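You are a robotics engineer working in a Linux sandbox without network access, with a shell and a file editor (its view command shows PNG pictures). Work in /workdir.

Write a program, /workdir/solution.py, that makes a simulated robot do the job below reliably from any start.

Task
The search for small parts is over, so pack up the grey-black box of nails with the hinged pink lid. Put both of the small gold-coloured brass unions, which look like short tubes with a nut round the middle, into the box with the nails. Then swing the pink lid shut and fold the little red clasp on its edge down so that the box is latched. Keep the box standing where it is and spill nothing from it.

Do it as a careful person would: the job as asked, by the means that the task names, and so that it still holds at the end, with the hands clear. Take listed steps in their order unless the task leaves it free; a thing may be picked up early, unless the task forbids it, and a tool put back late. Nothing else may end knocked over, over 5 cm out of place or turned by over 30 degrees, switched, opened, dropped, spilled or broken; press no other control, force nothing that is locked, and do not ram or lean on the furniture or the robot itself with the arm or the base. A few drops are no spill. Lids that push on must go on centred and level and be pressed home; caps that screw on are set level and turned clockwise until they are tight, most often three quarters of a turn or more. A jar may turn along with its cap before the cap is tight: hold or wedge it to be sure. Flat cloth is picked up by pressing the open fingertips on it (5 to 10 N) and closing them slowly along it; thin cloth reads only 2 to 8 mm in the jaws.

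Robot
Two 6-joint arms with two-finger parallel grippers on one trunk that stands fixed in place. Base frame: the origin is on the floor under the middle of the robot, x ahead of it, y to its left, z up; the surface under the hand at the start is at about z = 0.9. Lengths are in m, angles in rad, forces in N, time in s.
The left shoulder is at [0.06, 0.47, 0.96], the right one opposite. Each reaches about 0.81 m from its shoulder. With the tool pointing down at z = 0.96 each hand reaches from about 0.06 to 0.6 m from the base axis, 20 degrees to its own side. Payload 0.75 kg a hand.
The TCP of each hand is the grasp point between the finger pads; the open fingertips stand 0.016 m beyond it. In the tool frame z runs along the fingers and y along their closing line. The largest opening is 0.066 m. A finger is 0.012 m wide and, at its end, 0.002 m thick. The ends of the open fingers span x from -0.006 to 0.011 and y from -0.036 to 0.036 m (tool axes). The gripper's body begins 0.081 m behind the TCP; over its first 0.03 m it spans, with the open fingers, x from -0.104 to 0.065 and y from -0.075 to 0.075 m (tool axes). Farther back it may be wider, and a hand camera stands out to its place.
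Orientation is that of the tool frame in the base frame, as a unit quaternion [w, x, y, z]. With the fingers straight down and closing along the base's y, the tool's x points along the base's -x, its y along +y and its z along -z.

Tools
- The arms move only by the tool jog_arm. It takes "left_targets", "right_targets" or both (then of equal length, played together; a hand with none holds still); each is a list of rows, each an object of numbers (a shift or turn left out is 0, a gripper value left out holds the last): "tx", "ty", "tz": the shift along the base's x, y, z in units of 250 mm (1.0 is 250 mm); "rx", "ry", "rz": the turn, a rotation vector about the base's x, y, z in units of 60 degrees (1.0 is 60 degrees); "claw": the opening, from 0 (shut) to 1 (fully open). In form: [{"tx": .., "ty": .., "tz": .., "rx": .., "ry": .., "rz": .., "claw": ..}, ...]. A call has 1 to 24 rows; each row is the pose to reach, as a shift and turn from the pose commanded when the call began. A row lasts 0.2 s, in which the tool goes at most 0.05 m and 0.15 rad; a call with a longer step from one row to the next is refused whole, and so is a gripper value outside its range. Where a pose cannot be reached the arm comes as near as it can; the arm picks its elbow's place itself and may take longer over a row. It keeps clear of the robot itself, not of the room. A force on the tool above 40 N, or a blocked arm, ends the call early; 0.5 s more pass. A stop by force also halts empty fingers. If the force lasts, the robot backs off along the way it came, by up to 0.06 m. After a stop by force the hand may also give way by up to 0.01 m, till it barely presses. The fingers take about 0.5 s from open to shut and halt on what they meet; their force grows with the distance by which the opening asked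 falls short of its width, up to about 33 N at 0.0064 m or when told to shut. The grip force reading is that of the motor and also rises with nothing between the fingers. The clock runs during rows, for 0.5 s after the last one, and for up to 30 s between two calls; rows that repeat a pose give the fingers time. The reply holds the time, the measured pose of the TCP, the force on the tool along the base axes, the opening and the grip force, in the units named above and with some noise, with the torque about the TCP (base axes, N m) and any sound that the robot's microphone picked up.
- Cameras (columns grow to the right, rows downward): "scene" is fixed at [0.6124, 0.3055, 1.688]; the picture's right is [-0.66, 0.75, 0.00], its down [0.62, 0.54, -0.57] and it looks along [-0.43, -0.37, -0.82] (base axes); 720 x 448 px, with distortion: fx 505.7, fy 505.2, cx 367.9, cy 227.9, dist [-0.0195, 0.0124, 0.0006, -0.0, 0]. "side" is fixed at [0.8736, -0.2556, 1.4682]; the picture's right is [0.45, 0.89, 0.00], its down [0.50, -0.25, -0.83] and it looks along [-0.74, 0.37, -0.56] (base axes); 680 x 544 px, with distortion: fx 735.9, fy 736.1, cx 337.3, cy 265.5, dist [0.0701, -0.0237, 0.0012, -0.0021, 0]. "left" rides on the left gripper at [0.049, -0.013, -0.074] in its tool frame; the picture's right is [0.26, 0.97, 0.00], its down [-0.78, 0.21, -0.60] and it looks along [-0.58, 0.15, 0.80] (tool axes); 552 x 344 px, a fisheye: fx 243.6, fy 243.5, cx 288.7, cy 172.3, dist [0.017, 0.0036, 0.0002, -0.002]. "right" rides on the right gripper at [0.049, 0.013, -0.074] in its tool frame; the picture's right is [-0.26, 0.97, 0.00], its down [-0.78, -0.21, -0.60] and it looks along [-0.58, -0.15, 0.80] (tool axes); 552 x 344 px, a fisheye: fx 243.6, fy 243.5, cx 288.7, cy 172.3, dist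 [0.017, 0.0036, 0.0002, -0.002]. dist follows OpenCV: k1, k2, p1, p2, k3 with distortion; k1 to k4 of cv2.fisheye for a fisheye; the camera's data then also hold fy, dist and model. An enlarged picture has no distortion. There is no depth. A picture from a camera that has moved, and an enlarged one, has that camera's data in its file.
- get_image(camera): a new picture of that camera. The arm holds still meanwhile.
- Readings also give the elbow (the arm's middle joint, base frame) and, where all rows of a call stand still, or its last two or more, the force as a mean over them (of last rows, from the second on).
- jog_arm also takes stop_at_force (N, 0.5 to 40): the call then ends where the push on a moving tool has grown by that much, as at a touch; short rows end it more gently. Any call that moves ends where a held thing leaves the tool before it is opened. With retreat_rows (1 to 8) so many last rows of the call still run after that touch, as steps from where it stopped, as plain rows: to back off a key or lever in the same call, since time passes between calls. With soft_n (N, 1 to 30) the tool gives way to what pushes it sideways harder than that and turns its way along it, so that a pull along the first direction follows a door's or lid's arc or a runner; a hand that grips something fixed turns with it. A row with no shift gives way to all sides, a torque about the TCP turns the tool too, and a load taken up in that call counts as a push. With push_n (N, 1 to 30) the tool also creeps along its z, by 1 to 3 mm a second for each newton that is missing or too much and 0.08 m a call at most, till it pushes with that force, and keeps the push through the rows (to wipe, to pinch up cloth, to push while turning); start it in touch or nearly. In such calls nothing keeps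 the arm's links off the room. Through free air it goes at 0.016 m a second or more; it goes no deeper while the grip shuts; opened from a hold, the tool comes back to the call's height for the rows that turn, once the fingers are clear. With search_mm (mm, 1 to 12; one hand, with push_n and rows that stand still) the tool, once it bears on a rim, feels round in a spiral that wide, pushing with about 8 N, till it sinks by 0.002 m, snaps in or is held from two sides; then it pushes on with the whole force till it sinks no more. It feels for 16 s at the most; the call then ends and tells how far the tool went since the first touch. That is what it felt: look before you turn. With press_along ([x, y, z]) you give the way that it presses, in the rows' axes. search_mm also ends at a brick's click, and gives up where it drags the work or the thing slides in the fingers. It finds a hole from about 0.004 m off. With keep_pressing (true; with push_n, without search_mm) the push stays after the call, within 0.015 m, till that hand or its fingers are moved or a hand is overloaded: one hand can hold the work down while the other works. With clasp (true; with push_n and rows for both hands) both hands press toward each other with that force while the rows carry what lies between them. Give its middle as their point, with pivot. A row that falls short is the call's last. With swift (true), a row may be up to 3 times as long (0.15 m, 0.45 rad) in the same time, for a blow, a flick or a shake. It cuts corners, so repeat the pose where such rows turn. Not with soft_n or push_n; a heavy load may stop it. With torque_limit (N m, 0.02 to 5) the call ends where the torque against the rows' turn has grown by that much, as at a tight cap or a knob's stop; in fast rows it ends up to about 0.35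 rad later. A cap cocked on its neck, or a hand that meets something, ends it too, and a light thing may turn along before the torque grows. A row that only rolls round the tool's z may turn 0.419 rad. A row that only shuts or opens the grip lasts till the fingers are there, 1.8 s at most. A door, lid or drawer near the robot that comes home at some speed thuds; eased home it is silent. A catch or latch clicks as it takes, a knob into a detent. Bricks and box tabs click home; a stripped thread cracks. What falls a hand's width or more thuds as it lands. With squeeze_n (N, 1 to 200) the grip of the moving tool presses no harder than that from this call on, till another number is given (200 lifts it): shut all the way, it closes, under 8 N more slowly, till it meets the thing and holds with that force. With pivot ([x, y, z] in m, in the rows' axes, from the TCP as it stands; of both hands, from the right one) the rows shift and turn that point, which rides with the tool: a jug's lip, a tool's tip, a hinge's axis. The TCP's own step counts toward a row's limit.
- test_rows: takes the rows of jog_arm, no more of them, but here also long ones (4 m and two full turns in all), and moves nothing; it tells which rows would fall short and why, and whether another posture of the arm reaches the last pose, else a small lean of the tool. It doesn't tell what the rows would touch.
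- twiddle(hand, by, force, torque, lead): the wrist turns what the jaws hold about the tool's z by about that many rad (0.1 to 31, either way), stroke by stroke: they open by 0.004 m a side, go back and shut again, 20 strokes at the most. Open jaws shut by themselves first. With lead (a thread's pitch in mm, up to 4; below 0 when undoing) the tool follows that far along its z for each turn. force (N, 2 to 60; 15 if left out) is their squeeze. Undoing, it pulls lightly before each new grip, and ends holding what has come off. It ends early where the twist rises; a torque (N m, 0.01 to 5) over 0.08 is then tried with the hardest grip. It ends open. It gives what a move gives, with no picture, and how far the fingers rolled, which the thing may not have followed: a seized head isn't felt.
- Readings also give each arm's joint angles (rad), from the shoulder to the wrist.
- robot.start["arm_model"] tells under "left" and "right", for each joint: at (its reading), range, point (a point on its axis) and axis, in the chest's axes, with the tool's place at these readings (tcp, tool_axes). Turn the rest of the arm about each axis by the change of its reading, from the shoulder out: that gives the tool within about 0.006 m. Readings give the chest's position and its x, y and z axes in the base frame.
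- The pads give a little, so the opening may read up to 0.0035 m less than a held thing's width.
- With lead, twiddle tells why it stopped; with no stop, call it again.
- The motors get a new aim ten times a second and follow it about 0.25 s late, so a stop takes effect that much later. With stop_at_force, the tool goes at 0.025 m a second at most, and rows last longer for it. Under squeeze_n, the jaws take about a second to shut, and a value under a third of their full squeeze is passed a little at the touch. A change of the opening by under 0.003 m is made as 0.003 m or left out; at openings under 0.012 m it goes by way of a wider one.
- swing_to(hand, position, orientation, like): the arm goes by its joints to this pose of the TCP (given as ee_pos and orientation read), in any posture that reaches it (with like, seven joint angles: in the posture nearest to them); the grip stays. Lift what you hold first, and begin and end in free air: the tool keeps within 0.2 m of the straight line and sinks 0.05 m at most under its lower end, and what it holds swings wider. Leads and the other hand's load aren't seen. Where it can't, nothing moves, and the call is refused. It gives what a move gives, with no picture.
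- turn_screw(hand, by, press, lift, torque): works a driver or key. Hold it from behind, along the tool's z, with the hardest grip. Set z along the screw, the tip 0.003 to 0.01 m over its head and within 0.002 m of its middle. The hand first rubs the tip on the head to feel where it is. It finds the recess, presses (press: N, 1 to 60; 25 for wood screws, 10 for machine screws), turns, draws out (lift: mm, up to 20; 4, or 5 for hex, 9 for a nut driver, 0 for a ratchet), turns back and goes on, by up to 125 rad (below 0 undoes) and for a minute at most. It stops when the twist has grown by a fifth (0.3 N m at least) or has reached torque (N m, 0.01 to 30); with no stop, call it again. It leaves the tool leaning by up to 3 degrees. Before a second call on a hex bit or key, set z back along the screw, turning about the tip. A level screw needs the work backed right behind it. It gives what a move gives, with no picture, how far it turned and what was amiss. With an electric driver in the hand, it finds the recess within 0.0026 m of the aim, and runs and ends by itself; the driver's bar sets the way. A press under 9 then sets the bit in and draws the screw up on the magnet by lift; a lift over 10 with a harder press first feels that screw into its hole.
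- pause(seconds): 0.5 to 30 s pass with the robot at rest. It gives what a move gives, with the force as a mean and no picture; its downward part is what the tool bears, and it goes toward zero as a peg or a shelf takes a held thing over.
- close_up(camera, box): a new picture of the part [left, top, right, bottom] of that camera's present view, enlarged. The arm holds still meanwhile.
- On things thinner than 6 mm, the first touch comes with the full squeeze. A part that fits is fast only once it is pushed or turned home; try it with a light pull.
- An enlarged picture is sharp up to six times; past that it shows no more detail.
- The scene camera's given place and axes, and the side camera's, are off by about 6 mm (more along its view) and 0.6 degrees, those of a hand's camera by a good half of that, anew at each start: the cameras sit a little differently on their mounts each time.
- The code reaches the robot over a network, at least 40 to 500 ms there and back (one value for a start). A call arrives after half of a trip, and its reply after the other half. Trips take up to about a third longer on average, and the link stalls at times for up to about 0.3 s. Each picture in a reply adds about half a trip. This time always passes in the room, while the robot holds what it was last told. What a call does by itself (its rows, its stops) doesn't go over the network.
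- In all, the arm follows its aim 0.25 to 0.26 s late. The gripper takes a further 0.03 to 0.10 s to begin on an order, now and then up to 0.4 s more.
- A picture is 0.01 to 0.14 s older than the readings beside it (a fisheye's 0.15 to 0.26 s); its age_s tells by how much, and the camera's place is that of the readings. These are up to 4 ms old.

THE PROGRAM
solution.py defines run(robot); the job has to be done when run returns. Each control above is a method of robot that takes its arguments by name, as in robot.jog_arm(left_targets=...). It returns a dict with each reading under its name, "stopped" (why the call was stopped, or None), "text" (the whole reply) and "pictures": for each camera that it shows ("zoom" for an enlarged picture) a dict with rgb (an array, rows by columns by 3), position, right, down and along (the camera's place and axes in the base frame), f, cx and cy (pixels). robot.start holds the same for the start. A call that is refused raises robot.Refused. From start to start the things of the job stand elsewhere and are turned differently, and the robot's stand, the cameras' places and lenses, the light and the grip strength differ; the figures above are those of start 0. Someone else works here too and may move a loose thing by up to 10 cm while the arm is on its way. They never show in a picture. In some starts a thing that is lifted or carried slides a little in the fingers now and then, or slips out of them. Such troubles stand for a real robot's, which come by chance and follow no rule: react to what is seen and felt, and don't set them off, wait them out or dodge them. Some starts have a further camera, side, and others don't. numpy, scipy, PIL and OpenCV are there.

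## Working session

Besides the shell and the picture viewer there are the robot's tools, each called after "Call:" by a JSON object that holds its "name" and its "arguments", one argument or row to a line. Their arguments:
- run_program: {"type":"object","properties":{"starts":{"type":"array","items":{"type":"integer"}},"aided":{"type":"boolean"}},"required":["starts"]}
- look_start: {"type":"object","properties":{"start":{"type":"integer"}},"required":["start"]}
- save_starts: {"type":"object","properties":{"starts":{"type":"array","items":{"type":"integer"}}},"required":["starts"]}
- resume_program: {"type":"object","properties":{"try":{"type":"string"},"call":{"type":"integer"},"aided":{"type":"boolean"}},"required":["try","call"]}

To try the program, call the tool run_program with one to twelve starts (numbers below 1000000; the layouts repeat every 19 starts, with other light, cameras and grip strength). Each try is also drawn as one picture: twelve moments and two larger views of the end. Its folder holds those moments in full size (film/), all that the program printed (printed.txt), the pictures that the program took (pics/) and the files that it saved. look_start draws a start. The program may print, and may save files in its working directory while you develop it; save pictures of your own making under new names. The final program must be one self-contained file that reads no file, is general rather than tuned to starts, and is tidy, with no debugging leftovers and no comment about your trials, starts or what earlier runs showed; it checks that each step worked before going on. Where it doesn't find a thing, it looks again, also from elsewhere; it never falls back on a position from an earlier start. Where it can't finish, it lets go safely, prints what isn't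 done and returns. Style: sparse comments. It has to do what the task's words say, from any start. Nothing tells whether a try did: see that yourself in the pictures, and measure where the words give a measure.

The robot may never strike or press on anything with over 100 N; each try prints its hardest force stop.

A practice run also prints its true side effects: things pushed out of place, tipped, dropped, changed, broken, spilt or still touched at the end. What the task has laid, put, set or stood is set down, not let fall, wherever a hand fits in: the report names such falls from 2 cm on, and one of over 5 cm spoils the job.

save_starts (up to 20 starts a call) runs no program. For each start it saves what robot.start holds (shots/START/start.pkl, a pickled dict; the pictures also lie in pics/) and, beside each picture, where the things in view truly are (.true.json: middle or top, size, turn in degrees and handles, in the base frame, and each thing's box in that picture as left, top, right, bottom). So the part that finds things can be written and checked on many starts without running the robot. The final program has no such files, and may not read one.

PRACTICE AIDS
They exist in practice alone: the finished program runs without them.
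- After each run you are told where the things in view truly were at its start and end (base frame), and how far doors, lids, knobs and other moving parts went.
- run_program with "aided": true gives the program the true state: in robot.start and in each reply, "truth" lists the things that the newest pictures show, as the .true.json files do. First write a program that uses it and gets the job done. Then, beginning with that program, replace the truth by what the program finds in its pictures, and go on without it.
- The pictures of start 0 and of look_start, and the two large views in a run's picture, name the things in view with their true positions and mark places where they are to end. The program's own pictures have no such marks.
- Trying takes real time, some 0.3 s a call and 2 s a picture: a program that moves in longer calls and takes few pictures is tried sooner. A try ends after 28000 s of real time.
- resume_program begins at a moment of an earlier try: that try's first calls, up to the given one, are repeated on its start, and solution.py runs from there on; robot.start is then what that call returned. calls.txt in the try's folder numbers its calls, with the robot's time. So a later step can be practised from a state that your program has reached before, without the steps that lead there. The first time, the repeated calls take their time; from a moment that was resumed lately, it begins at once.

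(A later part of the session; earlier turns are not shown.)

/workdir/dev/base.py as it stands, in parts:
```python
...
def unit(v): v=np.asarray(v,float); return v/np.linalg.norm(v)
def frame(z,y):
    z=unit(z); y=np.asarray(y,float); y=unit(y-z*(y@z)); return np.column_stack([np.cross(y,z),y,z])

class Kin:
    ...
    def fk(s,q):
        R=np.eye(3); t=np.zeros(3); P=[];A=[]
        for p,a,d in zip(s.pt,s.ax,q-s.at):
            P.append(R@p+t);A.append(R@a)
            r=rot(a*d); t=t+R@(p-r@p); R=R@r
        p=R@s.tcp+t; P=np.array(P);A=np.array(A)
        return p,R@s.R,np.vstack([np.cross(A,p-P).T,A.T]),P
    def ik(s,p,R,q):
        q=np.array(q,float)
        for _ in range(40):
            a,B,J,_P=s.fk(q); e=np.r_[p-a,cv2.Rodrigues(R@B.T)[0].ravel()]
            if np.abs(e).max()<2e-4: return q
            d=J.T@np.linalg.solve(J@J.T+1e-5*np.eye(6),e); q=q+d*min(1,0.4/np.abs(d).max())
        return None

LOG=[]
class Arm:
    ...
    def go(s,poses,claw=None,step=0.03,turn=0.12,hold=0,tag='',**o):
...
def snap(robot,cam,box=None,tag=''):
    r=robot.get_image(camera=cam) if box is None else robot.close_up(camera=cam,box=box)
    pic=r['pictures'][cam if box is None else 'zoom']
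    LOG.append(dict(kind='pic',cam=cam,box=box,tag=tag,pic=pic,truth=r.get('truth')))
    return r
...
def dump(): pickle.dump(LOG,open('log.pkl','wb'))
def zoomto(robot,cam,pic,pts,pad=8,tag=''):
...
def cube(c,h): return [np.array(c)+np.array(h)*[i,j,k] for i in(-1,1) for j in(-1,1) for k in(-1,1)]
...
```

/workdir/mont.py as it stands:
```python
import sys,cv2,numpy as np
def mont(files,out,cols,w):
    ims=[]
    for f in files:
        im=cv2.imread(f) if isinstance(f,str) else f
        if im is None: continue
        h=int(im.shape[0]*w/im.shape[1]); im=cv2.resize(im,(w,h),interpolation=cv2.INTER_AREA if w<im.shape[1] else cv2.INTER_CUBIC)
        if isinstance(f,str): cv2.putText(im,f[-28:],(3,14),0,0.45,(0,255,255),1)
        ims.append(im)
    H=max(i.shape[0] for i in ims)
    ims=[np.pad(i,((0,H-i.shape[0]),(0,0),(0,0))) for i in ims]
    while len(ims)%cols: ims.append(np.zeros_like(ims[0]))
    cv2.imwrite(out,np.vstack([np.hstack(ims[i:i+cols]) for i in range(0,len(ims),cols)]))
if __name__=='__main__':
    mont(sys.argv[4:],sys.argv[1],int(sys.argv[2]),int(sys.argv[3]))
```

View /workdir/v/a.png

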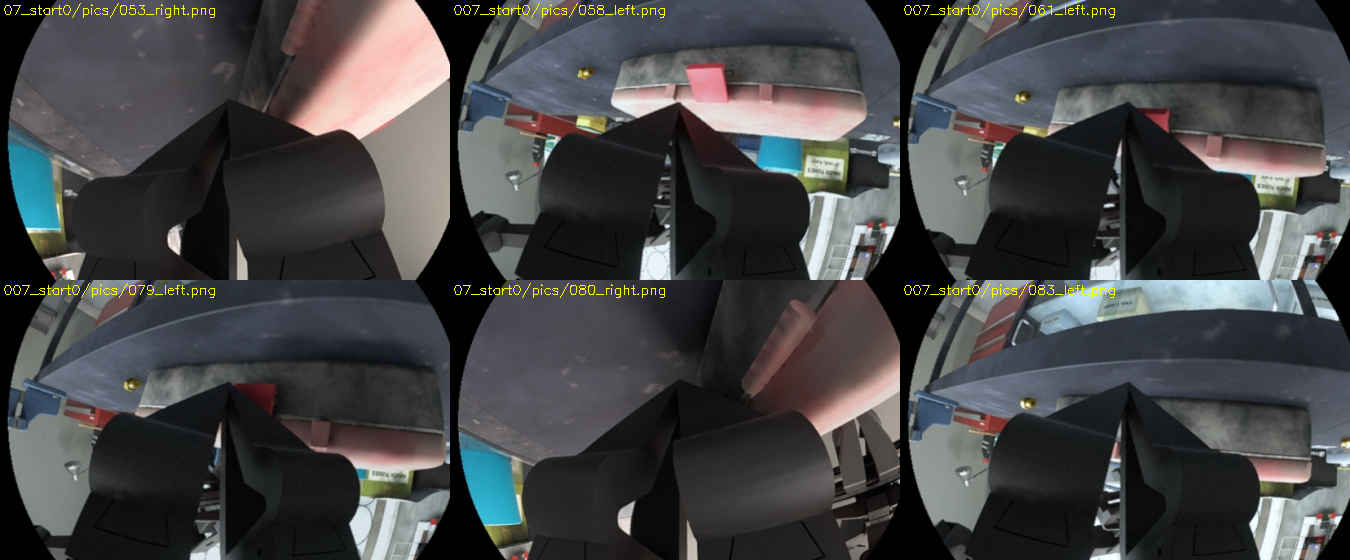

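```bash
cd /workdir; cat > dev/t2.py <<'E'
import sys; sys.path.insert(0,'dev')
from base import *
np.set_printoptions(suppress=True,linewidth=220,precision=1)
st=pickle.load(open('shots/0/start.pkl','rb'))
K={s:Kin(st,s) for s in('left','right')}
prev={}
X=[];Y=[]
for run in ['003','004','007']:
    for e in pickle.load(open(f'runs/{run}_start0/log.pkl','rb')):
        if e['kind']!='jog':continue
        s=e['side'];k=K[s];r=e['r'];q=np.array(r[s+'_joint angles'])[k.idx]
        qc=k.ik(e['cp'],e['cR'],q); J=k.fk(q)[2]
        tau=-J.T@np.r_[r[s+'_force'],r[s+'_torque']]
        dq=q-prev.get(s,k.at); prev[s]=q
        print(run,s[0],'dq',(dq*1e3).round().astype(int),' qc-q',((qc-q)*1e3).round().astype(int),' tau',tau.round(2).tolist())
        if run=='003':X.append(qc-q);Y.append(tau)
X=np.array(X);Y=np.array(Y)
for j in range(6): print(j,np.polyfit(X[:,j],Y[:,j],1).round(2).tolist(),np.corrcoef(X[:,j],Y[:,j])[0,1].round(2))
E
python3 dev/t2.py
```

```text
003 l dq [-310 -515  679    5 -169 -303]  qc-q [ -3 -10  13  -5 -10  -7]  tau [-0.11, 0.23, 4.58, -0.04, 2.31, -0.08]
003 r dq [-103  156    1  -87 -522   92]  qc-q [ -2  10 -10   0  -5   7]  tau [-0.2, -2.45, -6.36, -0.38, -5.18, 0.04]
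003 r dq [  26   -7  239   35 -117   62]  qc-q [  5 -21  -8   2  -1   5]  tau [-0.16, 0.92, 6.05, 0.23, 4.43, 0.1]
003 r dq [ 142 -101  342 -325 -318  235]  qc-q [  1 -22  -8   1  -1   1]  tau [-0.62, -0.18, 5.28, 0.46, 3.53, -0.05]
003 r dq [ -337  -148   160   689  -379 -2058]  qc-q [  9 -12  -9 -40 -19  37]  tau [-0.82, -2.6, -3.51, 0.21, -1.24, 0.06]
003 r dq [ -505   201   -77   723   526 -1096]  qc-q [  6   1   7  11 -28 -17]  tau [-2.5, 0.31, -3.71, 1.1, -2.62, 0.02]
003 r dq [  -3   71   70   65  -58 -153]  qc-q [  9   8  14  14 -43 -17]  tau [0.07, 2.65, 2.1, -0.83, -0.37, 0.05]
003 r dq [  5  26  23  27 -58 -42]  qc-q [ 14   9  14  19 -40 -21]  tau [0.42, 2.44, 1.99, -0.69, -0.28, 0.04]
003 r dq [ 4  2  3  0 -3  0]  qc-q [ 12   5  14  22 -37 -25]  tau [0.67, 2.08, 1.32, -0.4, -0.44, 0.05]
003 r dq [113  49 -75  14 -70  80]  qc-q [ 17   4  -3  16 -41  -8]  tau [-2.3, 0.08, -4.04, 1.24, -3.11, 0.09]
003 r dq [ 19  14 -29   9 -16  12]  qc-q [ 15   2   1  14 -36 -13]  tau [-0.77, 1.52, -0.86, 0.28, -1.62, 0.05]
003 r dq [  5 -32  -4 -42  20  81]  qc-q [ 14 -43   7   9 -28  -9]  tau [1.96, -3.41, -0.17, 0.4, 2.07, -0.02]
003 r dq [ 18 -92  44 -19   5  50]  qc-q [ 14 -39  12   6 -31  -7]  tau [3.2, -1.8, 3.7, -0.84, 3.72, -0.02]
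003 r dq [  30 -101   98   -2  -16   14]  qc-q [ 14 -34   7   8 -38  -1]  tau [3.32, -1.54, 3.74, -0.58, 3.01, 0.15]
003 r dq [ 38 -88 113  23 -44  -7]  qc-q [ 14 -32  12  10 -39 -11]  tau [2.78, -1.97, 3.23, -0.57, 2.65, 0.03]
003 r dq [ 42 -59 122  52 -61 -54]  qc-q [ 13 -30  14  16 -39 -17]  tau [2.65, -1.75, 3.32, -0.64, 2.47, 0.06]
004 r dq [  71 -171   -7 -131   18  251]  qc-q [ -3  -3 -10  -2  14   4]  tau [0.61, -3.36, -2.77, 0.95, 0.53, -0.03]
004 r dq [  742   339  -537 -1692   361  2936]  qc-q [ -9   1  26  19 -54  38]  tau [2.66, -0.87, -4.71, -0.39, -3.03, 0.07]
004 r dq [ 0  1 -6  5  4  0]  qc-q [ -9   0  32  14 -58  38]  tau [2.2, -0.98, -4.8, -0.56, -3.05, 0.05]
004 r dq [  4  34  98 -30 -96  94]  qc-q [ -9   1  37   6 -67  40]  tau [-0.19, 2.83, 2.25, 0.59, -0.01, -0.03]
004 r dq [  0   1  40  -3 -68  56]  qc-q [-17   3  34   9 -67  28]  tau [-0.46, 2.51, 2.17, 0.48, 0.11, -0.02]
004 r dq [ -9   0   2   5  -4 -19]  qc-q [-17   2  29  15 -62  28]  tau [-0.41, 1.78, 1.06, 0.32, -0.38, -0.01]
004 r dq [ -2  18  30 -14 -42  33]  qc-q [-17   8  29   8 -62  33]  tau [-0.62, 2.76, 2.3, 0.49, 0.12, -0.0]
004 r dq [ -2   9  12  -9 -19  14]  qc-q [-19  12  28   7 -65  35]  tau [-0.71, 2.52, 2.0, 0.37, 0.03, -0.0]
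004 r dq [-12  10   5  -3 -19   2]  qc-q [-18  14  26   4 -64  35]  tau [-0.97, 2.8, 2.03, 0.32, -0.03, -0.03]
004 r dq [-14  10   2  -2 -11  -5]  qc-q [-17  12  19   6 -63  31]  tau [0.23, 0.89, -1.74, -0.34, -1.75, -0.04]
004 r dq [-12   6  -5   0  -1 -16]  qc-q [-18  11  16   8 -67  33]  tau [0.49, -0.37, -4.41, -0.9, -3.09, 0.03]
004 r dq [-10   5  -9   3  -4 -11]  qc-q [-21  11  16   8 -68  30]  tau [1.21, -0.37, -4.5, -0.67, -3.27, 0.04]
004 r dq [-16   7  -9   2  -7 -13]  qc-q [-18   9  17   9 -66  29]  tau [0.76, -0.69, -4.69, -0.87, -3.22, 0.02]
007 r dq [ -632   148  -549  1361   435 -2886]  qc-q [  5  34 -38 -20  20  23]  tau [-1.97, -1.66, -5.32, 0.83, -4.22, 0.01]
007 r dq [ 45 107 -23  -3 -81 -13]  qc-q [  4  22 -15 -11  -2  15]  tau [-1.66, -1.37, -5.29, 0.88, -4.83, -0.03]
007 r dq [  4   3  89   3 -82 -41]  qc-q [  6  26  -7 -10  -1  15]  tau [1.07, 3.04, 2.83, -0.57, 0.82, -0.02]
007 r dq [ 0  4  9  2 -1 -8]  qc-q [  8  27 -11 -11   3  20]  tau [0.67, 2.66, 1.99, -0.35, 0.62, -0.0]
007 l dq [ 608  344  110 -759 -896  447]  qc-q [  2  19 -22 -10   1  18]  tau [2.05, -0.5, -4.43, -0.71, -3.03, -0.06]
007 l dq [  0 169 -58 -79 -80 104]  qc-q [  2  16 -27   2   9  14]  tau [1.78, -0.22, -4.44, -0.81, -3.07, -0.09]
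007 l dq [  1  23 -15 -19  -5  39]  qc-q [  5  16 -33  12  15   1]  tau [2.05, 0.1, -4.2, -0.67, -3.08, -0.02]
007 l dq [-10  45  26 -70 -65  85]  qc-q [ -3  19 -18  15  10   0]  tau [-0.75, 2.89, 2.6, 0.42, 0.3, -0.06]
007 l dq [-14   7  10   7 -12  -7]  qc-q [  0  19 -16  14  14  -2]  tau [-0.63, 2.16, 1.3, 0.28, 0.05, 0.02]
0 [108.39, -0.55] 0.37
1 [67.76, 0.52] 0.66
2 [149.2, 0.32] 0.38
3 [-6.57, -0.02] -0.14
4 [26.87, 1.32] 0.14
5 [0.35, 0.04] 0.09
```

```bash
cd /workdir; cat > dev/e5.py <<'E'
def main(robot):
    import io,contextlib
    with contextlib.redirect_stdout(io.StringIO()): work(robot)
def work(robot):
    L,R=Arm(robot,'left'),Arm(robot,'right')
    LOG.append(dict(kind='start',r={k:v for k,v in robot.start.items()}))
    S=robot.start['pictures']; rng=np.random.default_rng(1)
    c=np.array([t['centre'] for t in robot.start['truth'] if t['name']=='nail box'][0])*[1,1,0]+[0,0,0.9]
    D=frame([0,0,-1],[0,1,0])
    R.go([([0.27,-0.3,1.12],D)])
    if 'side' in S:
        p=np.array([0.36,0.1,1.08]); a=unit(p-S['side']['position']); rt=unit(np.cross(a,[0,0,1])); dn=np.cross(a,rt)
        for y,cl in((rt,0.3),(-a,0.0)):
            L.go([(p,frame(dn,y))],claw=cl,hold=3); zoomto(robot,'side',S['side'],cube(L.p-0.05*dn,[.045]*3),tag='finger')
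    for A,sg in((L,1),(R,-1)):
        A.claw=1
        views=[([-0.03,0.03,0.15],[0.1,-0.15,-1],[0,1,0]),([-0.02,0.03,0.11],[0.25,-0.2,-1],[0.3,1,0]),([0.03,0.09,0.13],[0.1,-0.3,-1],[1,0.4,0]),
               ([0.05,0.12,0.10],[0.0,-0.8,-1],[1,0,0]),([-0.07,0.01,0.08],[0.6,-0.35,-0.7],[0.5,0.87,0]),([-0.02,0.13,0.07],[0,0,-1],[0.8,0.6,0]),([0.07,0.13,0.13],[0.1,-0.1,-1],[1,-0.5,0])]
        for i,(p,z,y) in enumerate(views):
            m=np.array([1,sg,1]); p=c+np.array(p)*m; T=frame(np.array(z)*m,np.array(y)*m*sg)
            q=A.kin.ik(p,T,A.q)
            if q is None or q[2]<0.6: continue
            A.go([(p,T)],hold=2,tag='view'); snap(robot,A.side,tag='view'); LOG[-1]['q']=A.q; LOG[-1]['pose']=(A.p,A.R)
            if i in(0,3,4):
                for k in range(10):
                    p2,R2=A.kin.fk(q+rng.uniform(-1,1,6)*[.02,.03,.04,.06,.06,.06])[:2]
                    A.go([(p2,R2)],hold=1,step=0.015,turn=0.05,tag='wiggle')
                    if k%3==0: snap(robot,A.side,tag='wiggle'); LOG[-1]['q']=A.q; LOG[-1]['pose']=(A.p,A.R)
        A.go([([0.27,0.3*sg,1.12],D)])
E
cat dev/base.py dev/e5.py > solution.py
```

```text
(no output)
```

Call:
{"name": "run_program", "arguments": {
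  "starts": [0,4,13],
  "aided": true
}}

```text
start 0: the program ran to its end; ended at 149 s after 119 calls; force stops 0; side effects: none; picture: runs/008_start0/film.png
truly, at the start (base frame, m): brass union middle [0.422, 0.201, 0.906], turned 118.0 degrees; nail box middle [0.359, -0.03, 0.917], turned -90.0 degrees; brass union middle [0.323, -0.183, 0.906], turned 96.0 degrees; nail box lid middle [0.454, -0.03, 0.935], turned to 166.0 degrees (shut 0.0, open 166.0); nail box clasp middle [0.507, -0.03, 0.953], turned to 60.0 degrees (shut 0.0, open 60.0); rusty nail middle [0.339, 0.034, 0.914], turned -65.0 degrees; rusty nail middle [0.343, 0.025, 0.917], turned -128.0 degrees; rusty nail middle [0.328, 0.032, 0.906], turned -88.0 degrees; rusty nail middle [0.359, 0.033, 0.916], turned 45.0 degrees; rusty nail middle [0.338, 0.03, 0.909], turned -124.0 degrees; rusty nail middle [0.352, 0.029, 0.913], turned 120.0 degrees; rusty nail middle [0.349, 0.029, 0.91], turned 67.0 degrees; rusty nail middle [0.339, 0.03, 0.906], turned 93.0 degrees; rusty nail middle [0.348, 0.027, 0.906], turned -85.0 degrees; rusty nail middle [0.366, 0.027, 0.913], turned -77.0 degrees; rusty nail middle [0.358, 0.029, 0.909], turned -106.0 degrees
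truly, at the end (base frame, m): brass union middle [0.422, 0.201, 0.906], turned 118.0 degrees; nail box middle [0.359, -0.03, 0.917], turned -90.0 degrees; brass union middle [0.323, -0.183, 0.906], turned 96.0 degrees; nail box lid middle [0.454, -0.03, 0.935], turned to 166.0 degrees (shut 0.0, open 166.0); nail box clasp middle [0.507, -0.03, 0.953], turned to 60.0 degrees (shut 0.0, open 60.0); rusty nail middle [0.343, -0.096, 0.91], turned -120.0 degrees; rusty nail middle [0.357, -0.095, 0.913], turned 116.0 degrees; rusty nail middle [0.341, -0.094, 0.906], turned 91.0 degrees; rusty nail middle [0.332, -0.093, 0.906], turned -87.0 degrees; rusty nail middle [0.375, -0.095, 0.912], turned 96.0 degrees; rusty nail middle [0.364, -0.092, 0.913], turned -69.0 degrees; rusty nail middle [0.361, -0.092, 0.906], turned 95.0 degrees; rusty nail middle [0.355, -0.086, 0.909], turned 67.0 degrees; rusty nail middle [0.361, -0.091, 0.91], turned -104.0 degrees; rusty nail middle [0.352, -0.09, 0.906], turned -84.0 degrees; rusty nail middle [0.383, -0.096, 0.913], turned -130.0 degrees
truly, parts that move: nail box lid turns from 0 (shut) to 166 (open) degrees: 166 at the start, 166 to 166 on the way, 166 at the end; nail box clasp turns from 0 (shut) to 60 (open) degrees: 60 at the start, 60 to 60 on the way, 60 at the end

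start 4: the program ran to its end; ended at 142 s after 97 calls; force stops 0; side effects: none; picture: runs/008_start4/film.png
truly, at the start (base frame, m): brass union middle [0.434, 0.201, 0.906], turned -63.0 degrees; nail box middle [0.408, -0.08, 0.917], turned -90.0 degrees; brass union middle [0.403, -0.255, 0.906], turned -116.0 degrees; nail box lid middle [0.504, -0.08, 0.935], turned to 166.0 degrees (shut 0.0, open 166.0); nail box clasp middle [0.557, -0.08, 0.953], turned to 60.0 degrees (shut 0.0, open 60.0); rusty nail middle [0.382, -0.143, 0.906], turned -87.0 degrees; rusty nail middle [0.393, -0.146, 0.91], turned -120.0 degrees; rusty nail middle [0.387, -0.129, 0.91], turned -128.0 degrees; rusty nail middle [0.391, -0.144, 0.906], turned 91.0 degrees; rusty nail middle [0.407, -0.145, 0.913], turned 116.0 degrees; rusty nail middle [0.405, -0.136, 0.909], turned 67.0 degrees; rusty nail middle [0.414, -0.142, 0.913], turned -69.0 degrees; rusty nail middle [0.397, -0.136, 0.906], turned -82.0 degrees; rusty nail middle [0.401, -0.141, 0.906], turned -84.0 degrees; rusty nail middle [0.411, -0.141, 0.91], turned -104.0 degrees; rusty nail middle [0.425, -0.145, 0.912], turned 96.0 degrees
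truly, at the end (base frame, m): brass union middle [0.434, 0.201, 0.906], turned -63.0 degrees; nail box middle [0.408, -0.08, 0.917], turned -90.0 degrees; brass union middle [0.403, -0.255, 0.906], turned -116.0 degrees; nail box lid middle [0.504, -0.08, 0.935], turned to 166.0 degrees (shut 0.0, open 166.0); nail box clasp middle [0.557, -0.08, 0.953], turned to 60.0 degrees (shut 0.0, open 60.0); rusty nail middle [0.382, -0.143, 0.906], turned -87.0 degrees; rusty nail middle [0.393, -0.146, 0.91], turned -120.0 degrees; rusty nail middle [0.391, -0.144, 0.906], turned 91.0 degrees; rusty nail middle [0.407, -0.145, 0.913], turned 116.0 degrees; rusty nail middle [0.387, -0.129, 0.91], turned -128.0 degrees; rusty nail middle [0.405, -0.136, 0.909], turned 67.0 degrees; rusty nail middle [0.401, -0.141, 0.906], turned -84.0 degrees; rusty nail middle [0.414, -0.142, 0.913], turned -69.0 degrees; rusty nail middle [0.397, -0.136, 0.906], turned -82.0 degrees; rusty nail middle [0.411, -0.141, 0.91], turned -104.0 degrees; rusty nail middle [0.425, -0.145, 0.912], turned 96.0 degrees
truly, parts that move: nail box lid turns from 0 (shut) to 166 (open) degrees: 166 at the start, 166 to 166 on the way, 166 at the end; nail box clasp turns from 0 (shut) to 60 (open) degrees: 60 at the start, 60 to 60 on the way, 60 at the end

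start 13: the program ran to its end; ended at 178 s after 119 calls; force stops 0; side effects: none; picture: runs/008_start13/film.png
truly, at the start (base frame, m): brass union middle [0.43, 0.174, 0.906], turned 4.0 degrees; nail box middle [0.359, -0.03, 0.917], turned -90.0 degrees; brass union middle [0.335, -0.252, 0.906], turned -120.0 degrees; nail box lid middle [0.454, -0.03, 0.935], turned to 166.0 degrees (shut 0.0, open 166.0); nail box clasp middle [0.507, -0.03, 0.953], turned to 60.0 degrees (shut 0.0, open 60.0); rusty nail middle [0.339, 0.034, 0.914], turned -65.0 degrees; rusty nail middle [0.343, 0.025, 0.917], turned -128.0 degrees; rusty nail middle [0.359, 0.033, 0.916], turned 45.0 degrees; rusty nail middle [0.328, 0.032, 0.906], turned -88.0 degrees; rusty nail middle [0.338, 0.03, 0.909], turned -124.0 degrees; rusty nail middle [0.352, 0.029, 0.913], turned 120.0 degrees; rusty nail middle [0.349, 0.029, 0.91], turned 67.0 degrees; rusty nail middle [0.339, 0.03, 0.906], turned 93.0 degrees; rusty nail middle [0.357, -0.095, 0.913], turned 116.0 degrees; rusty nail middle [0.343, -0.096, 0.91], turned -120.0 degrees; rusty nail middle [0.348, 0.027, 0.906], turned -85.0 degrees
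truly, at the end (base frame, m): brass union middle [0.43, 0.174, 0.906], turned 4.0 degrees; nail box middle [0.359, -0.03, 0.917], turned -90.0 degrees; brass union middle [0.335, -0.252, 0.906], turned -120.0 degrees; nail box lid middle [0.454, -0.03, 0.935], turned to 166.0 degrees (shut 0.0, open 166.0); nail box clasp middle [0.507, -0.03, 0.953], turned to 60.0 degrees (shut 0.0, open 60.0); rusty nail middle [0.343, -0.096, 0.91], turned -120.0 degrees; rusty nail middle [0.357, -0.095, 0.913], turned 116.0 degrees; rusty nail middle [0.341, -0.094, 0.906], turned 91.0 degrees; rusty nail middle [0.332, -0.093, 0.906], turned -87.0 degrees; rusty nail middle [0.375, -0.095, 0.912], turned 96.0 degrees; rusty nail middle [0.364, -0.092, 0.913], turned -69.0 degrees; rusty nail middle [0.361, -0.092, 0.906], turned 95.0 degrees; rusty nail middle [0.355, -0.086, 0.909], turned 67.0 degrees; rusty nail middle [0.352, -0.09, 0.906], turned -84.0 degrees; rusty nail middle [0.361, -0.091, 0.91], turned -104.0 degrees; rusty nail middle [0.347, -0.086, 0.906], turned -82.0 degrees
truly, parts that move: nail box lid turns from 0 (shut) to 166 (open) degrees: 166 at the start, 166 to 166 on the way, 166 at the end; nail box clasp turns from 0 (shut) to 60 (open) degrees: 60 at the start, 60 to 60 on the way, 60 at the end
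```

```bash
cd /workdir; cat > dev/t3.py <<'E'
import sys; sys.path.insert(0,'dev')
from base import *
np.set_printoptions(suppress=True,linewidth=220,precision=1)
for run in ['008_start0','008_start4','008_start13']:
    log=pickle.load(open(f'runs/{run}/log.pkl','rb')); st=log[0]['r']
    for s in('left','right'):
        k=Kin(st,s); prev=k.at; groups=[]
        for e in log:
            if e['kind']!='jog' or e['side']!=s:continue
            r=e['r'];q=np.array(r[s+'_joint angles'])[k.idx]; qc=k.ik(e['cp'],e['cR'],q)
            if e['tag']!='wiggle': groups.append([])
            else: groups[-1].append((q-prev,qc-q))
            prev=q
        for g in groups:
            if not g: continue
            g=np.array(g)*1e3; b=[];h=[];res=[]
            for j in range(6):
                m=np.abs(g[:,0,j])>3; A=np.c_[np.ones(m.sum()),np.sign(g[m,0,j])]; x=np.linalg.lstsq(A,g[m,1,j],rcond=None)[0]
                b.append(x[0]);h.append(x[1]);res.append(np.std(A@x-g[m,1,j]))
            print(run,s[0],'bias',np.array(b),'half',np.array(h),'res',np.array(res))
E
python3 dev/t3.py; python3 mont.py v/a.png 2 560 $(ls runs/008_start0/pics/*zoom.png)
```

```text
008_start0 l bias [  0.6   4.4 -25.    1.6  15.3   0.2] half [ 2.5 19.7  5.5  3.   3.5  3.1] res [1.  0.  7.3 3.3 6.9 0.9]
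008_start0 l bias [ 10.9 -17.6   8.7 -11.8 -37.1   6.3] half [ 2.2 19.7  7.3  4.7  5.4  3. ] res [1.5 2.3 1.9 2.7 2.2 3.3]
008_start0 l bias [  0.6  11.3 -21.5  -4.8  13.8   6.5] half [ 2.8 11.3  5.1  3.1  4.6  0.5] res [2.1 1.9 5.  5.  3.3 6.7]
008_start0 r bias [  0.3  -2.1 -20.2  -1.4   9.3   1.1] half [ 3.1 20.2  7.   2.3  3.3  1.3] res [1.  0.9 4.5 2.3 3.3 2.7]
008_start0 r bias [ 12.  -14.5  10.2  -4.8 -37.3   3.8] half [ 3.8 16.5  6.2  4.3  5.1  3.2] res [2.9 1.2 3.9 1.8 4.3 5.5]
008_start0 r bias [  1.7  10.2 -16.1  -6.    9.6  10.5] half [ 4.  10.2  5.9  2.9  1.9  0.2] res [0.8 0.  2.5 5.3 3.1 5.5]
008_start4 l bias [ 10.3 -20.9  13.5 -11.8 -39.2   4. ] half [ 2.8 20.3  5.2  4.1  3.7  3.2] res [1.1 3.1 5.8 2.3 4.3 2.8]
008_start4 l bias [  3.9   2.7 -24.6 -12.1  16.8  13.1] half [ 2.1 19.5  4.1  4.2  3.9  2.7] res [2.  2.  1.7 3.8 2.7 4.3]
008_start4 r bias [  0.9   9.9 -15.2  -0.5   6.5   0.9] half [ 2.3  9.9  7.3 -0.4  3.9  3.3] res [1.8 1.  3.5 2.1 3.2 2.3]
008_start4 r bias [  9.1 -16.9   8.9  -4.7 -31.4  -0.8] half [ 2.1 19.2  5.8  2.7  5.1  4.5] res [1.6 0.  2.5 2.6 3.4 2.4]
008_start4 r bias [  1.7  10.5 -14.  -12.7   6.1  12.3] half [ 1.4 10.5  6.8  1.6  2.8 -2.9] res [1.8 0.2 1.6 6.6 4.8 6.8]
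008_start13 l bias [ -1.2   1.3 -22.6   1.7  11.8  -0.9] half [ 2.9 17.9  6.8  2.1  2.7  1. ] res [1.  0.5 4.8 2.3 4.4 1.5]
008_start13 l bias [ 10.5  -9.1  12.  -10.3 -41.5   3.9] half [ 2.4 13.4  6.9  3.   3.8  3.8] res [ 0.8 16.4  3.6  1.3  3.6  3.2]
008_start13 l bias [  3.2  11.4 -20.8  -6.   13.9  11.5] half [ 1.7 11.4  6.   2.2  5.   1.3] res [2.  1.  3.6 5.2 3.  4.4]
008_start13 r bias [ -2.6  -5.4 -15.3   4.6   5.7  -3.4] half [ 2.  19.4  6.6  1.9  4.2  2.1] res [1.6 2.5 4.  2.2 3.  2.4]
008_start13 r bias [  8.6 -14.4   3.8  -9.1 -27.5   4.1] half [ 1.8 18.7  9.7  4.2  4.5  1.7] res [1.  2.  2.6 1.7 2.7 2.8]
008_start13 r bias [ -0.4  11.3 -18.5   2.7   8.4  -1. ] half [ 2.3 11.3  8.5 -0.2  3.1 -0.7] res [1.9 0.  2.4 4.6 2.7 5.9]
```

View /workdir/v/a.png

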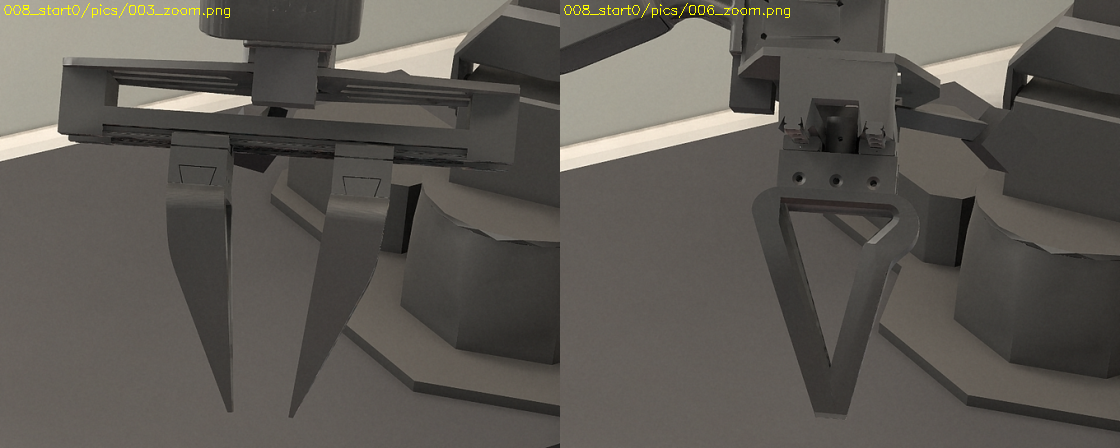

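```bash
cd /workdir; cat > dev/vis.py <<'E'
import numpy as np, cv2
from scipy.spatial.transform import Rotation
from scipy.ndimage import map_coordinates, gaussian_filter1d
def rot(v): return cv2.Rodrigues(np.asarray(v,float))[0]
def rotvec(R): return Rotation.from_matrix(R).as_rotvec()
def unit(v): v=np.asarray(v,float); return v/np.linalg.norm(v,axis=-1,keepdims=True)
class View:
    def __init__(s,pic):
        s.rgb=pic['rgb']; s.p=np.array(pic['position'],float)
        s.R=Rotation.from_matrix(np.column_stack([pic['right'],pic['down'],pic['along']])).as_matrix()
        s.f=np.array([pic['f'],pic.get('fy',pic['f'])]); s.c=np.array([pic['cx'],pic['cy']]); s.d=pic.get('dist'); s.fish=pic.get('model')=='fisheye'
    def pix(s,C):
        C=np.atleast_2d(C)
        if s.fish:
            r=np.hypot(C[:,0],C[:,1])+1e-12; t=np.arctan2(r,C[:,2]); t2=t*t
            xy=C[:,:2]*(t*(1+t2*(s.d[0]+t2*(s.d[1]+t2*(s.d[2]+t2*s.d[3]))))/r)[:,None]
        else:
            xy=C[:,:2]/np.maximum(C[:,2:],1e-4)
            if s.d is not None:
                x,y=xy.T; r2=np.minimum(x*x+y*y,2); k=1+r2*(s.d[0]+r2*(s.d[1]+r2*s.d[4]))
                xy=np.c_[x*k+2*s.d[2]*x*y+s.d[3]*(r2+2*x*x),y*k+s.d[2]*(r2+2*y*y)+2*s.d[3]*x*y]
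        return xy*s.f+s.c
def ring(hx,hy,r,z,x0=0,n=6):
    a=np.linspace(0,np.pi/2,n); out=[]
    for k,(sx,sy) in enumerate([(1,1),(-1,1),(-1,-1),(1,-1)]):
        out.append(np.c_[x0+sx*(hx-r)+r*np.cos(a+k*np.pi/2),sy*(hy-r)+r*np.sin(a+k*np.pi/2),np.full(n,z)])
    return np.vstack(out)
PAR=dict(lx=0.045,ly=0.1025,lr=0.013,l0=0.035,l1=0.043,l2=0.046,li=0.003,lc=0.0,bx=0.044,by=0.1025,br=0.013,bz=0.034,hx=0.046,hz=0.035)
def lid_points(ang,m=PAR):
    P=np.vstack([ring(m['lx'],m['ly'],m['lr'],m['l0'],m['lc']),ring(m['lx'],m['ly'],m['lr'],m['l1'],m['lc']),ring(m['lx']-m['li'],m['ly']-m['li'],m['lr']-m['li'],m['l2'],m['lc'])])
    h=np.array([m['hx'],0,m['hz']]); return (P-h)@rot([0,ang,0]).T+h
def rim_points(m=PAR): return ring(m['bx'],m['by'],m['br'],m['bz'])
def outline(P,eye,step=0.004):
    a=unit(P.mean(0)-eye); u=unit(np.cross(a,[0.3,0.5,0.81])); v=np.cross(a,u); D=P-eye
    xy=np.c_[D@u,D@v]/(D@a)[:,None]
    idx=cv2.convexHull((xy*1000).astype(np.float32),returnPoints=False).ravel()
    A=P[idx];B=P[np.roll(idx,-1)]; L=np.linalg.norm(B-A,axis=1); cum=np.r_[0,np.cumsum(L)]
    t=np.arange(step/2,cum[-1],step); k=np.searchsorted(cum,t)-1; w=(t-cum[k])/L[k]
    return idx[k],np.roll(idx,-1)[k],w
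def finger_mask(v,cam_p,cam_R,w,grow=0.004):
    m=np.zeros(v.rgb.shape[:2],np.uint8)
    for sg in(1,-1):
        P=np.array([[x,sg*(w/2+y),z] for z,xs,ys in((0.016+grow,(-0.006-grow,0.006+grow),(-grow,0.002+grow)),(-0.034,(-0.02-grow,0.026+grow),(-grow,0.021+grow)),(-0.058,(-0.024-grow,0.036),(-grow,0.023+grow))) for x in xs for y in ys])
        t=np.linspace(0,1,6)[:,None,None,None]; Q=(P[None,:,None]*t+P[None,None]*(1-t)).reshape(-1,3)
        cv2.fillConvexPoly(m,cv2.convexHull(np.clip(v.pix((Q-cam_p)@cam_R),-5000,5000).astype(np.int32)),1)
    return m
def feature(rgb):
    f=rgb.astype(np.float32); return cv2.GaussianBlur(3*f[...,0]-f[...,1]-f[...,2],(0,0),0.7)
def measure(v,F,mask,P,i,j,w,p,R,reach):
    X=P[i]+(P[j]-P[i])*w[:,None]; uv=v.pix((X-p)@R); t=unit(v.pix((X+unit(P[j]-P[i])*1e-4-p)@R)-uv)
    n=np.c_[t[:,1],-t[:,0]]; 
    inner=v.pix((X+unit(P.mean(0)-X)*1e-3-p)@R)-uv
    if np.median(np.sum(inner*n,1))>0: n=-n
    s=np.arange(-reach-2,reach+2.01,0.5); S=uv[:,None]+s[None,:,None]*n[:,None]
    prof=sum(map_coordinates(F,[S[...,1]+k*t[:,1:],S[...,0]+k*t[:,:1]],order=1,mode='nearest') for k in(-1.5,0,1.5))/3
    bad=map_coordinates(mask,[S[...,1],S[...,0]],order=0,cval=1)>0
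    g=-np.gradient(np.log(np.maximum(prof,0)+60),0.5,axis=1); g[bad]=0; g[:,:3]=0; g[:,-3:]=0
    k=np.argmax(g*np.exp(-0.5*(s/(reach+1))**2),1).clip(1,len(s)-2); r=np.arange(len(k))
    a,b,c=g[r,k-1],g[r,k],g[r,k+1]; off=s[k]+0.5*np.clip(0.5*(a-c)/np.minimum(a-2*b+c,-1e-6),-1,1)
    vis=~bad[:,len(s)//2]; ok=(b>0.06)&vis
    return X,uv+off[:,None]*n,n,ok,vis
def fit(v,mask,p,R,ang,reaches=(14,10,7,5,3,2,2),m=PAR,keep=None):
    F=feature(v.rgb); p0,R0=p.copy(),R.copy()
    for reach in reaches:
        obs=[]
        for name,P in(('lid',lid_points(ang,m)),('rim',rim_points(m))):
            if name=='rim' and ang<2: continue
            i,j,w=outline(P,p); X,uv,n,ok,vis=measure(v,F,mask,P,i,j,w,p,R,reach)
            if ang>2: use=(X[:,0]>0.056) if name=='lid' else (X[:,0]<0.036)
            else: use=np.ones(len(X),bool)
            ok&=use; obs.append((name,i[ok],j[ok],w[ok],X[ok],uv[ok],n[ok],(vis&use).sum()))
        X,uv,n=(np.vstack([o[k] for o in obs]) for k in(4,5,6))
        if len(X)<20: return None
        for _ in range(3):
            res=lambda p,R:np.sum((v.pix((X-p)@R)-uv)*n,1); e=res(p,R)
            J=np.column_stack([(res(p+d,R)-e)/1e-5 for d in np.eye(3)*1e-5]+[(res(p,rot(d)@R)-e)/1e-5 for d in np.eye(3)*1e-5])
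            c=max(0.6,reach/3); W=1/(1+(e/c)**2)**2/c**2/4
            pri=np.array([1/0.015**2]*3+[1/0.07**2]*3); H=J.T@(J*W[:,None])+np.diag(pri)
            d=-np.linalg.solve(H,J.T@(W*e)+pri*np.r_[p-p0,rotvec(R@R0.T)]); p=p+d[:3]; R=rot(d[3:])@R
    e=res(p,R)
    return dict(p=p,R=R,e=e,obs=obs,uv=uv,X=X,good=(np.abs(e)<1).sum(),seen=sum(o[7] for o in obs),cov=np.linalg.inv(H))
def coarse(v,mask,p,R,ang,span=40):
    f=v.rgb.astype(np.float32); pink=np.clip((2*f[...,0]-f[...,1]-f[...,2])/60,0,1)*np.clip((f[...,0]-110)/60,0,1)*(f[...,2]>0.7*f[...,1])
    score=(pink-0.4)*(mask==0)
    P=lid_points(ang); i,j,w=outline(P,p); uv=v.pix((P[i]+(P[j]-P[i])*w[:,None]-p)@R)
    T=np.zeros(score.shape,np.float32); cv2.fillPoly(T,[uv.round().astype(np.int32)],1)
    T=np.pad(T,span); cv2.fillPoly(T,[uv.round().astype(np.int32)+span],1)
    r=cv2.matchTemplate(T,score.astype(np.float32),cv2.TM_CCORR); y,x=np.unravel_index(r.argmax(),r.shape); d=np.array([span-x,span-y])/v.f
    return R@rot([d[1],-d[0],0])
E
cat > dev/t4.py <<'E'
import sys; sys.path.insert(0,'dev'); sys.path.insert(0,'.')
from base import Kin,pickle
from vis import *
from mont import mont
np.set_printoptions(suppress=True,linewidth=220,precision=1)
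out=[];ims=[]
for run,B in [('008_start0',[0.36,-0.03,0.9]),('008_start4',[0.4095,-0.08,0.9]),('008_start13',[0.36,-0.03,0.9])]:
    log=pickle.load(open(f'runs/{run}/log.pkl','rb'))
    for e in log:
        if e['kind']!='pic' or 'pose' not in e: continue
        v=View(e['pic']); tp,tR=e['pose']; cp=tR.T@(v.p-tp); cR=tR.T@v.R
        mask=finger_mask(v,cp,cR,0.066); mask|=cv2.dilate((cv2.blur(v.rgb.max(2),(5,5))<8).astype(np.uint8),np.ones((7,7)))
        p=v.p-B; R=coarse(v,mask,p,v.R,np.radians(166)); r=fit(v,mask,p,R,np.radians(166))
        if r is None: print('none'); continue
        Rt=r['R']@cR.T; pt=r['p']+B-Rt@cp
        out.append(dict(run=run,side=e['cam'],q=e['q'],pose=e['pose'],true=(pt,Rt),fit=r,v=v,tag=e['tag'],B=B))
        if e['tag']=='view':
            if run=='008_start0':
                print(run,e['cam'],'good',r['good'],r['seen'],'dp',(pt-tp)*1e3,'drot',np.degrees(rotvec(Rt@tR.T)),'sd',np.sqrt(np.diag(r['cov']))[:3]*1e3)
                im=cv2.resize(v.rgb[...,::-1],None,fx=2,fy=2); 
                for c in cv2.findContours(mask,cv2.RETR_LIST,1)[0]: cv2.polylines(im,[c*2],True,(255,128,0))
                for u,ee in zip(v.pix((r['X']-r['p'])@r['R']),r['e']): cv2.circle(im,tuple((u*2+.5).round().astype(int)),2,(0,255,0) if abs(ee)<1 else (0,0,255),-1)
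                ims.append(im)
pickle.dump(out,open('dev/fits.pkl','wb'))
mont(ims[:9],'v/a.png',3,620)
E
python3 dev/t4.py
```

```text
008_start0 left good 108 123 dp [-3.5 -0.  -0.9] drot [-0.6 -2.6 -2. ] sd [0.8 2.7 1.2]
008_start0 left good 92 111 dp [-1.4  0.1  0.3] drot [-0.8 -2.7 -2.5] sd [0.4 2.  1.1]
008_start0 left good 85 105 dp [ 0.8 -3.1  2.1] drot [ 1.  -4.6 -2.2] sd [3.2 0.8 2.4]
008_start0 left good 78 101 dp [ 1.3 -1.9 -0.3] drot [ 0.8 -5.  -0.3] sd [1.5 0.4 0.7]
008_start0 left good 111 117 dp [-2.3 -2.6  1.6] drot [-0.  -1.8 -3. ] sd [1.8 2.8 1.6]
008_start0 left good 69 87 dp [ 8.2 -0.8 -0.2] drot [-0.7 -2.  -2.9] sd [7.  1.7 3.3]
008_start0 left good 85 91 dp [ 5.1 -8.7  2.7] drot [ 0.4 -3.  -2.3] sd [3.  0.7 2.7]
008_start0 right good 116 126 dp [ 6.6 -5.1 -8.6] drot [-1.9 -1.2  1.2] sd [1.  2.9 1.3]
008_start0 right good 51 106 dp [  2.7 -16.   -0.5] drot [-3.9  0.7 -2.8] sd [ 2.6  3.2 10. ]
008_start0 right good 92 105 dp [ 1.5  1.8 -5.8] drot [-3.2 -0.6  1.9] sd [3.1 0.7 2.3]
008_start0 right good 67 97 dp [-2.9  6.3 -6.1] drot [-2.   0.   3.2] sd [4.  0.5 0.9]
008_start0 right good 64 105 dp [ 2.9 -3.8 -4.8] drot [-0.3 -2.5 -0.6] sd [2.7 4.4 2.1]
008_start0 right good 68 89 dp [ 2.4 -2.8 -4.7] drot [-2.3  0.4  1. ] sd [8.7 2.  3.2]
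008_start0 right good 88 94 dp [ 0.   1.9 -5.5] drot [-3.2  0.3  1.6] sd [2.6 0.8 1.9]
```

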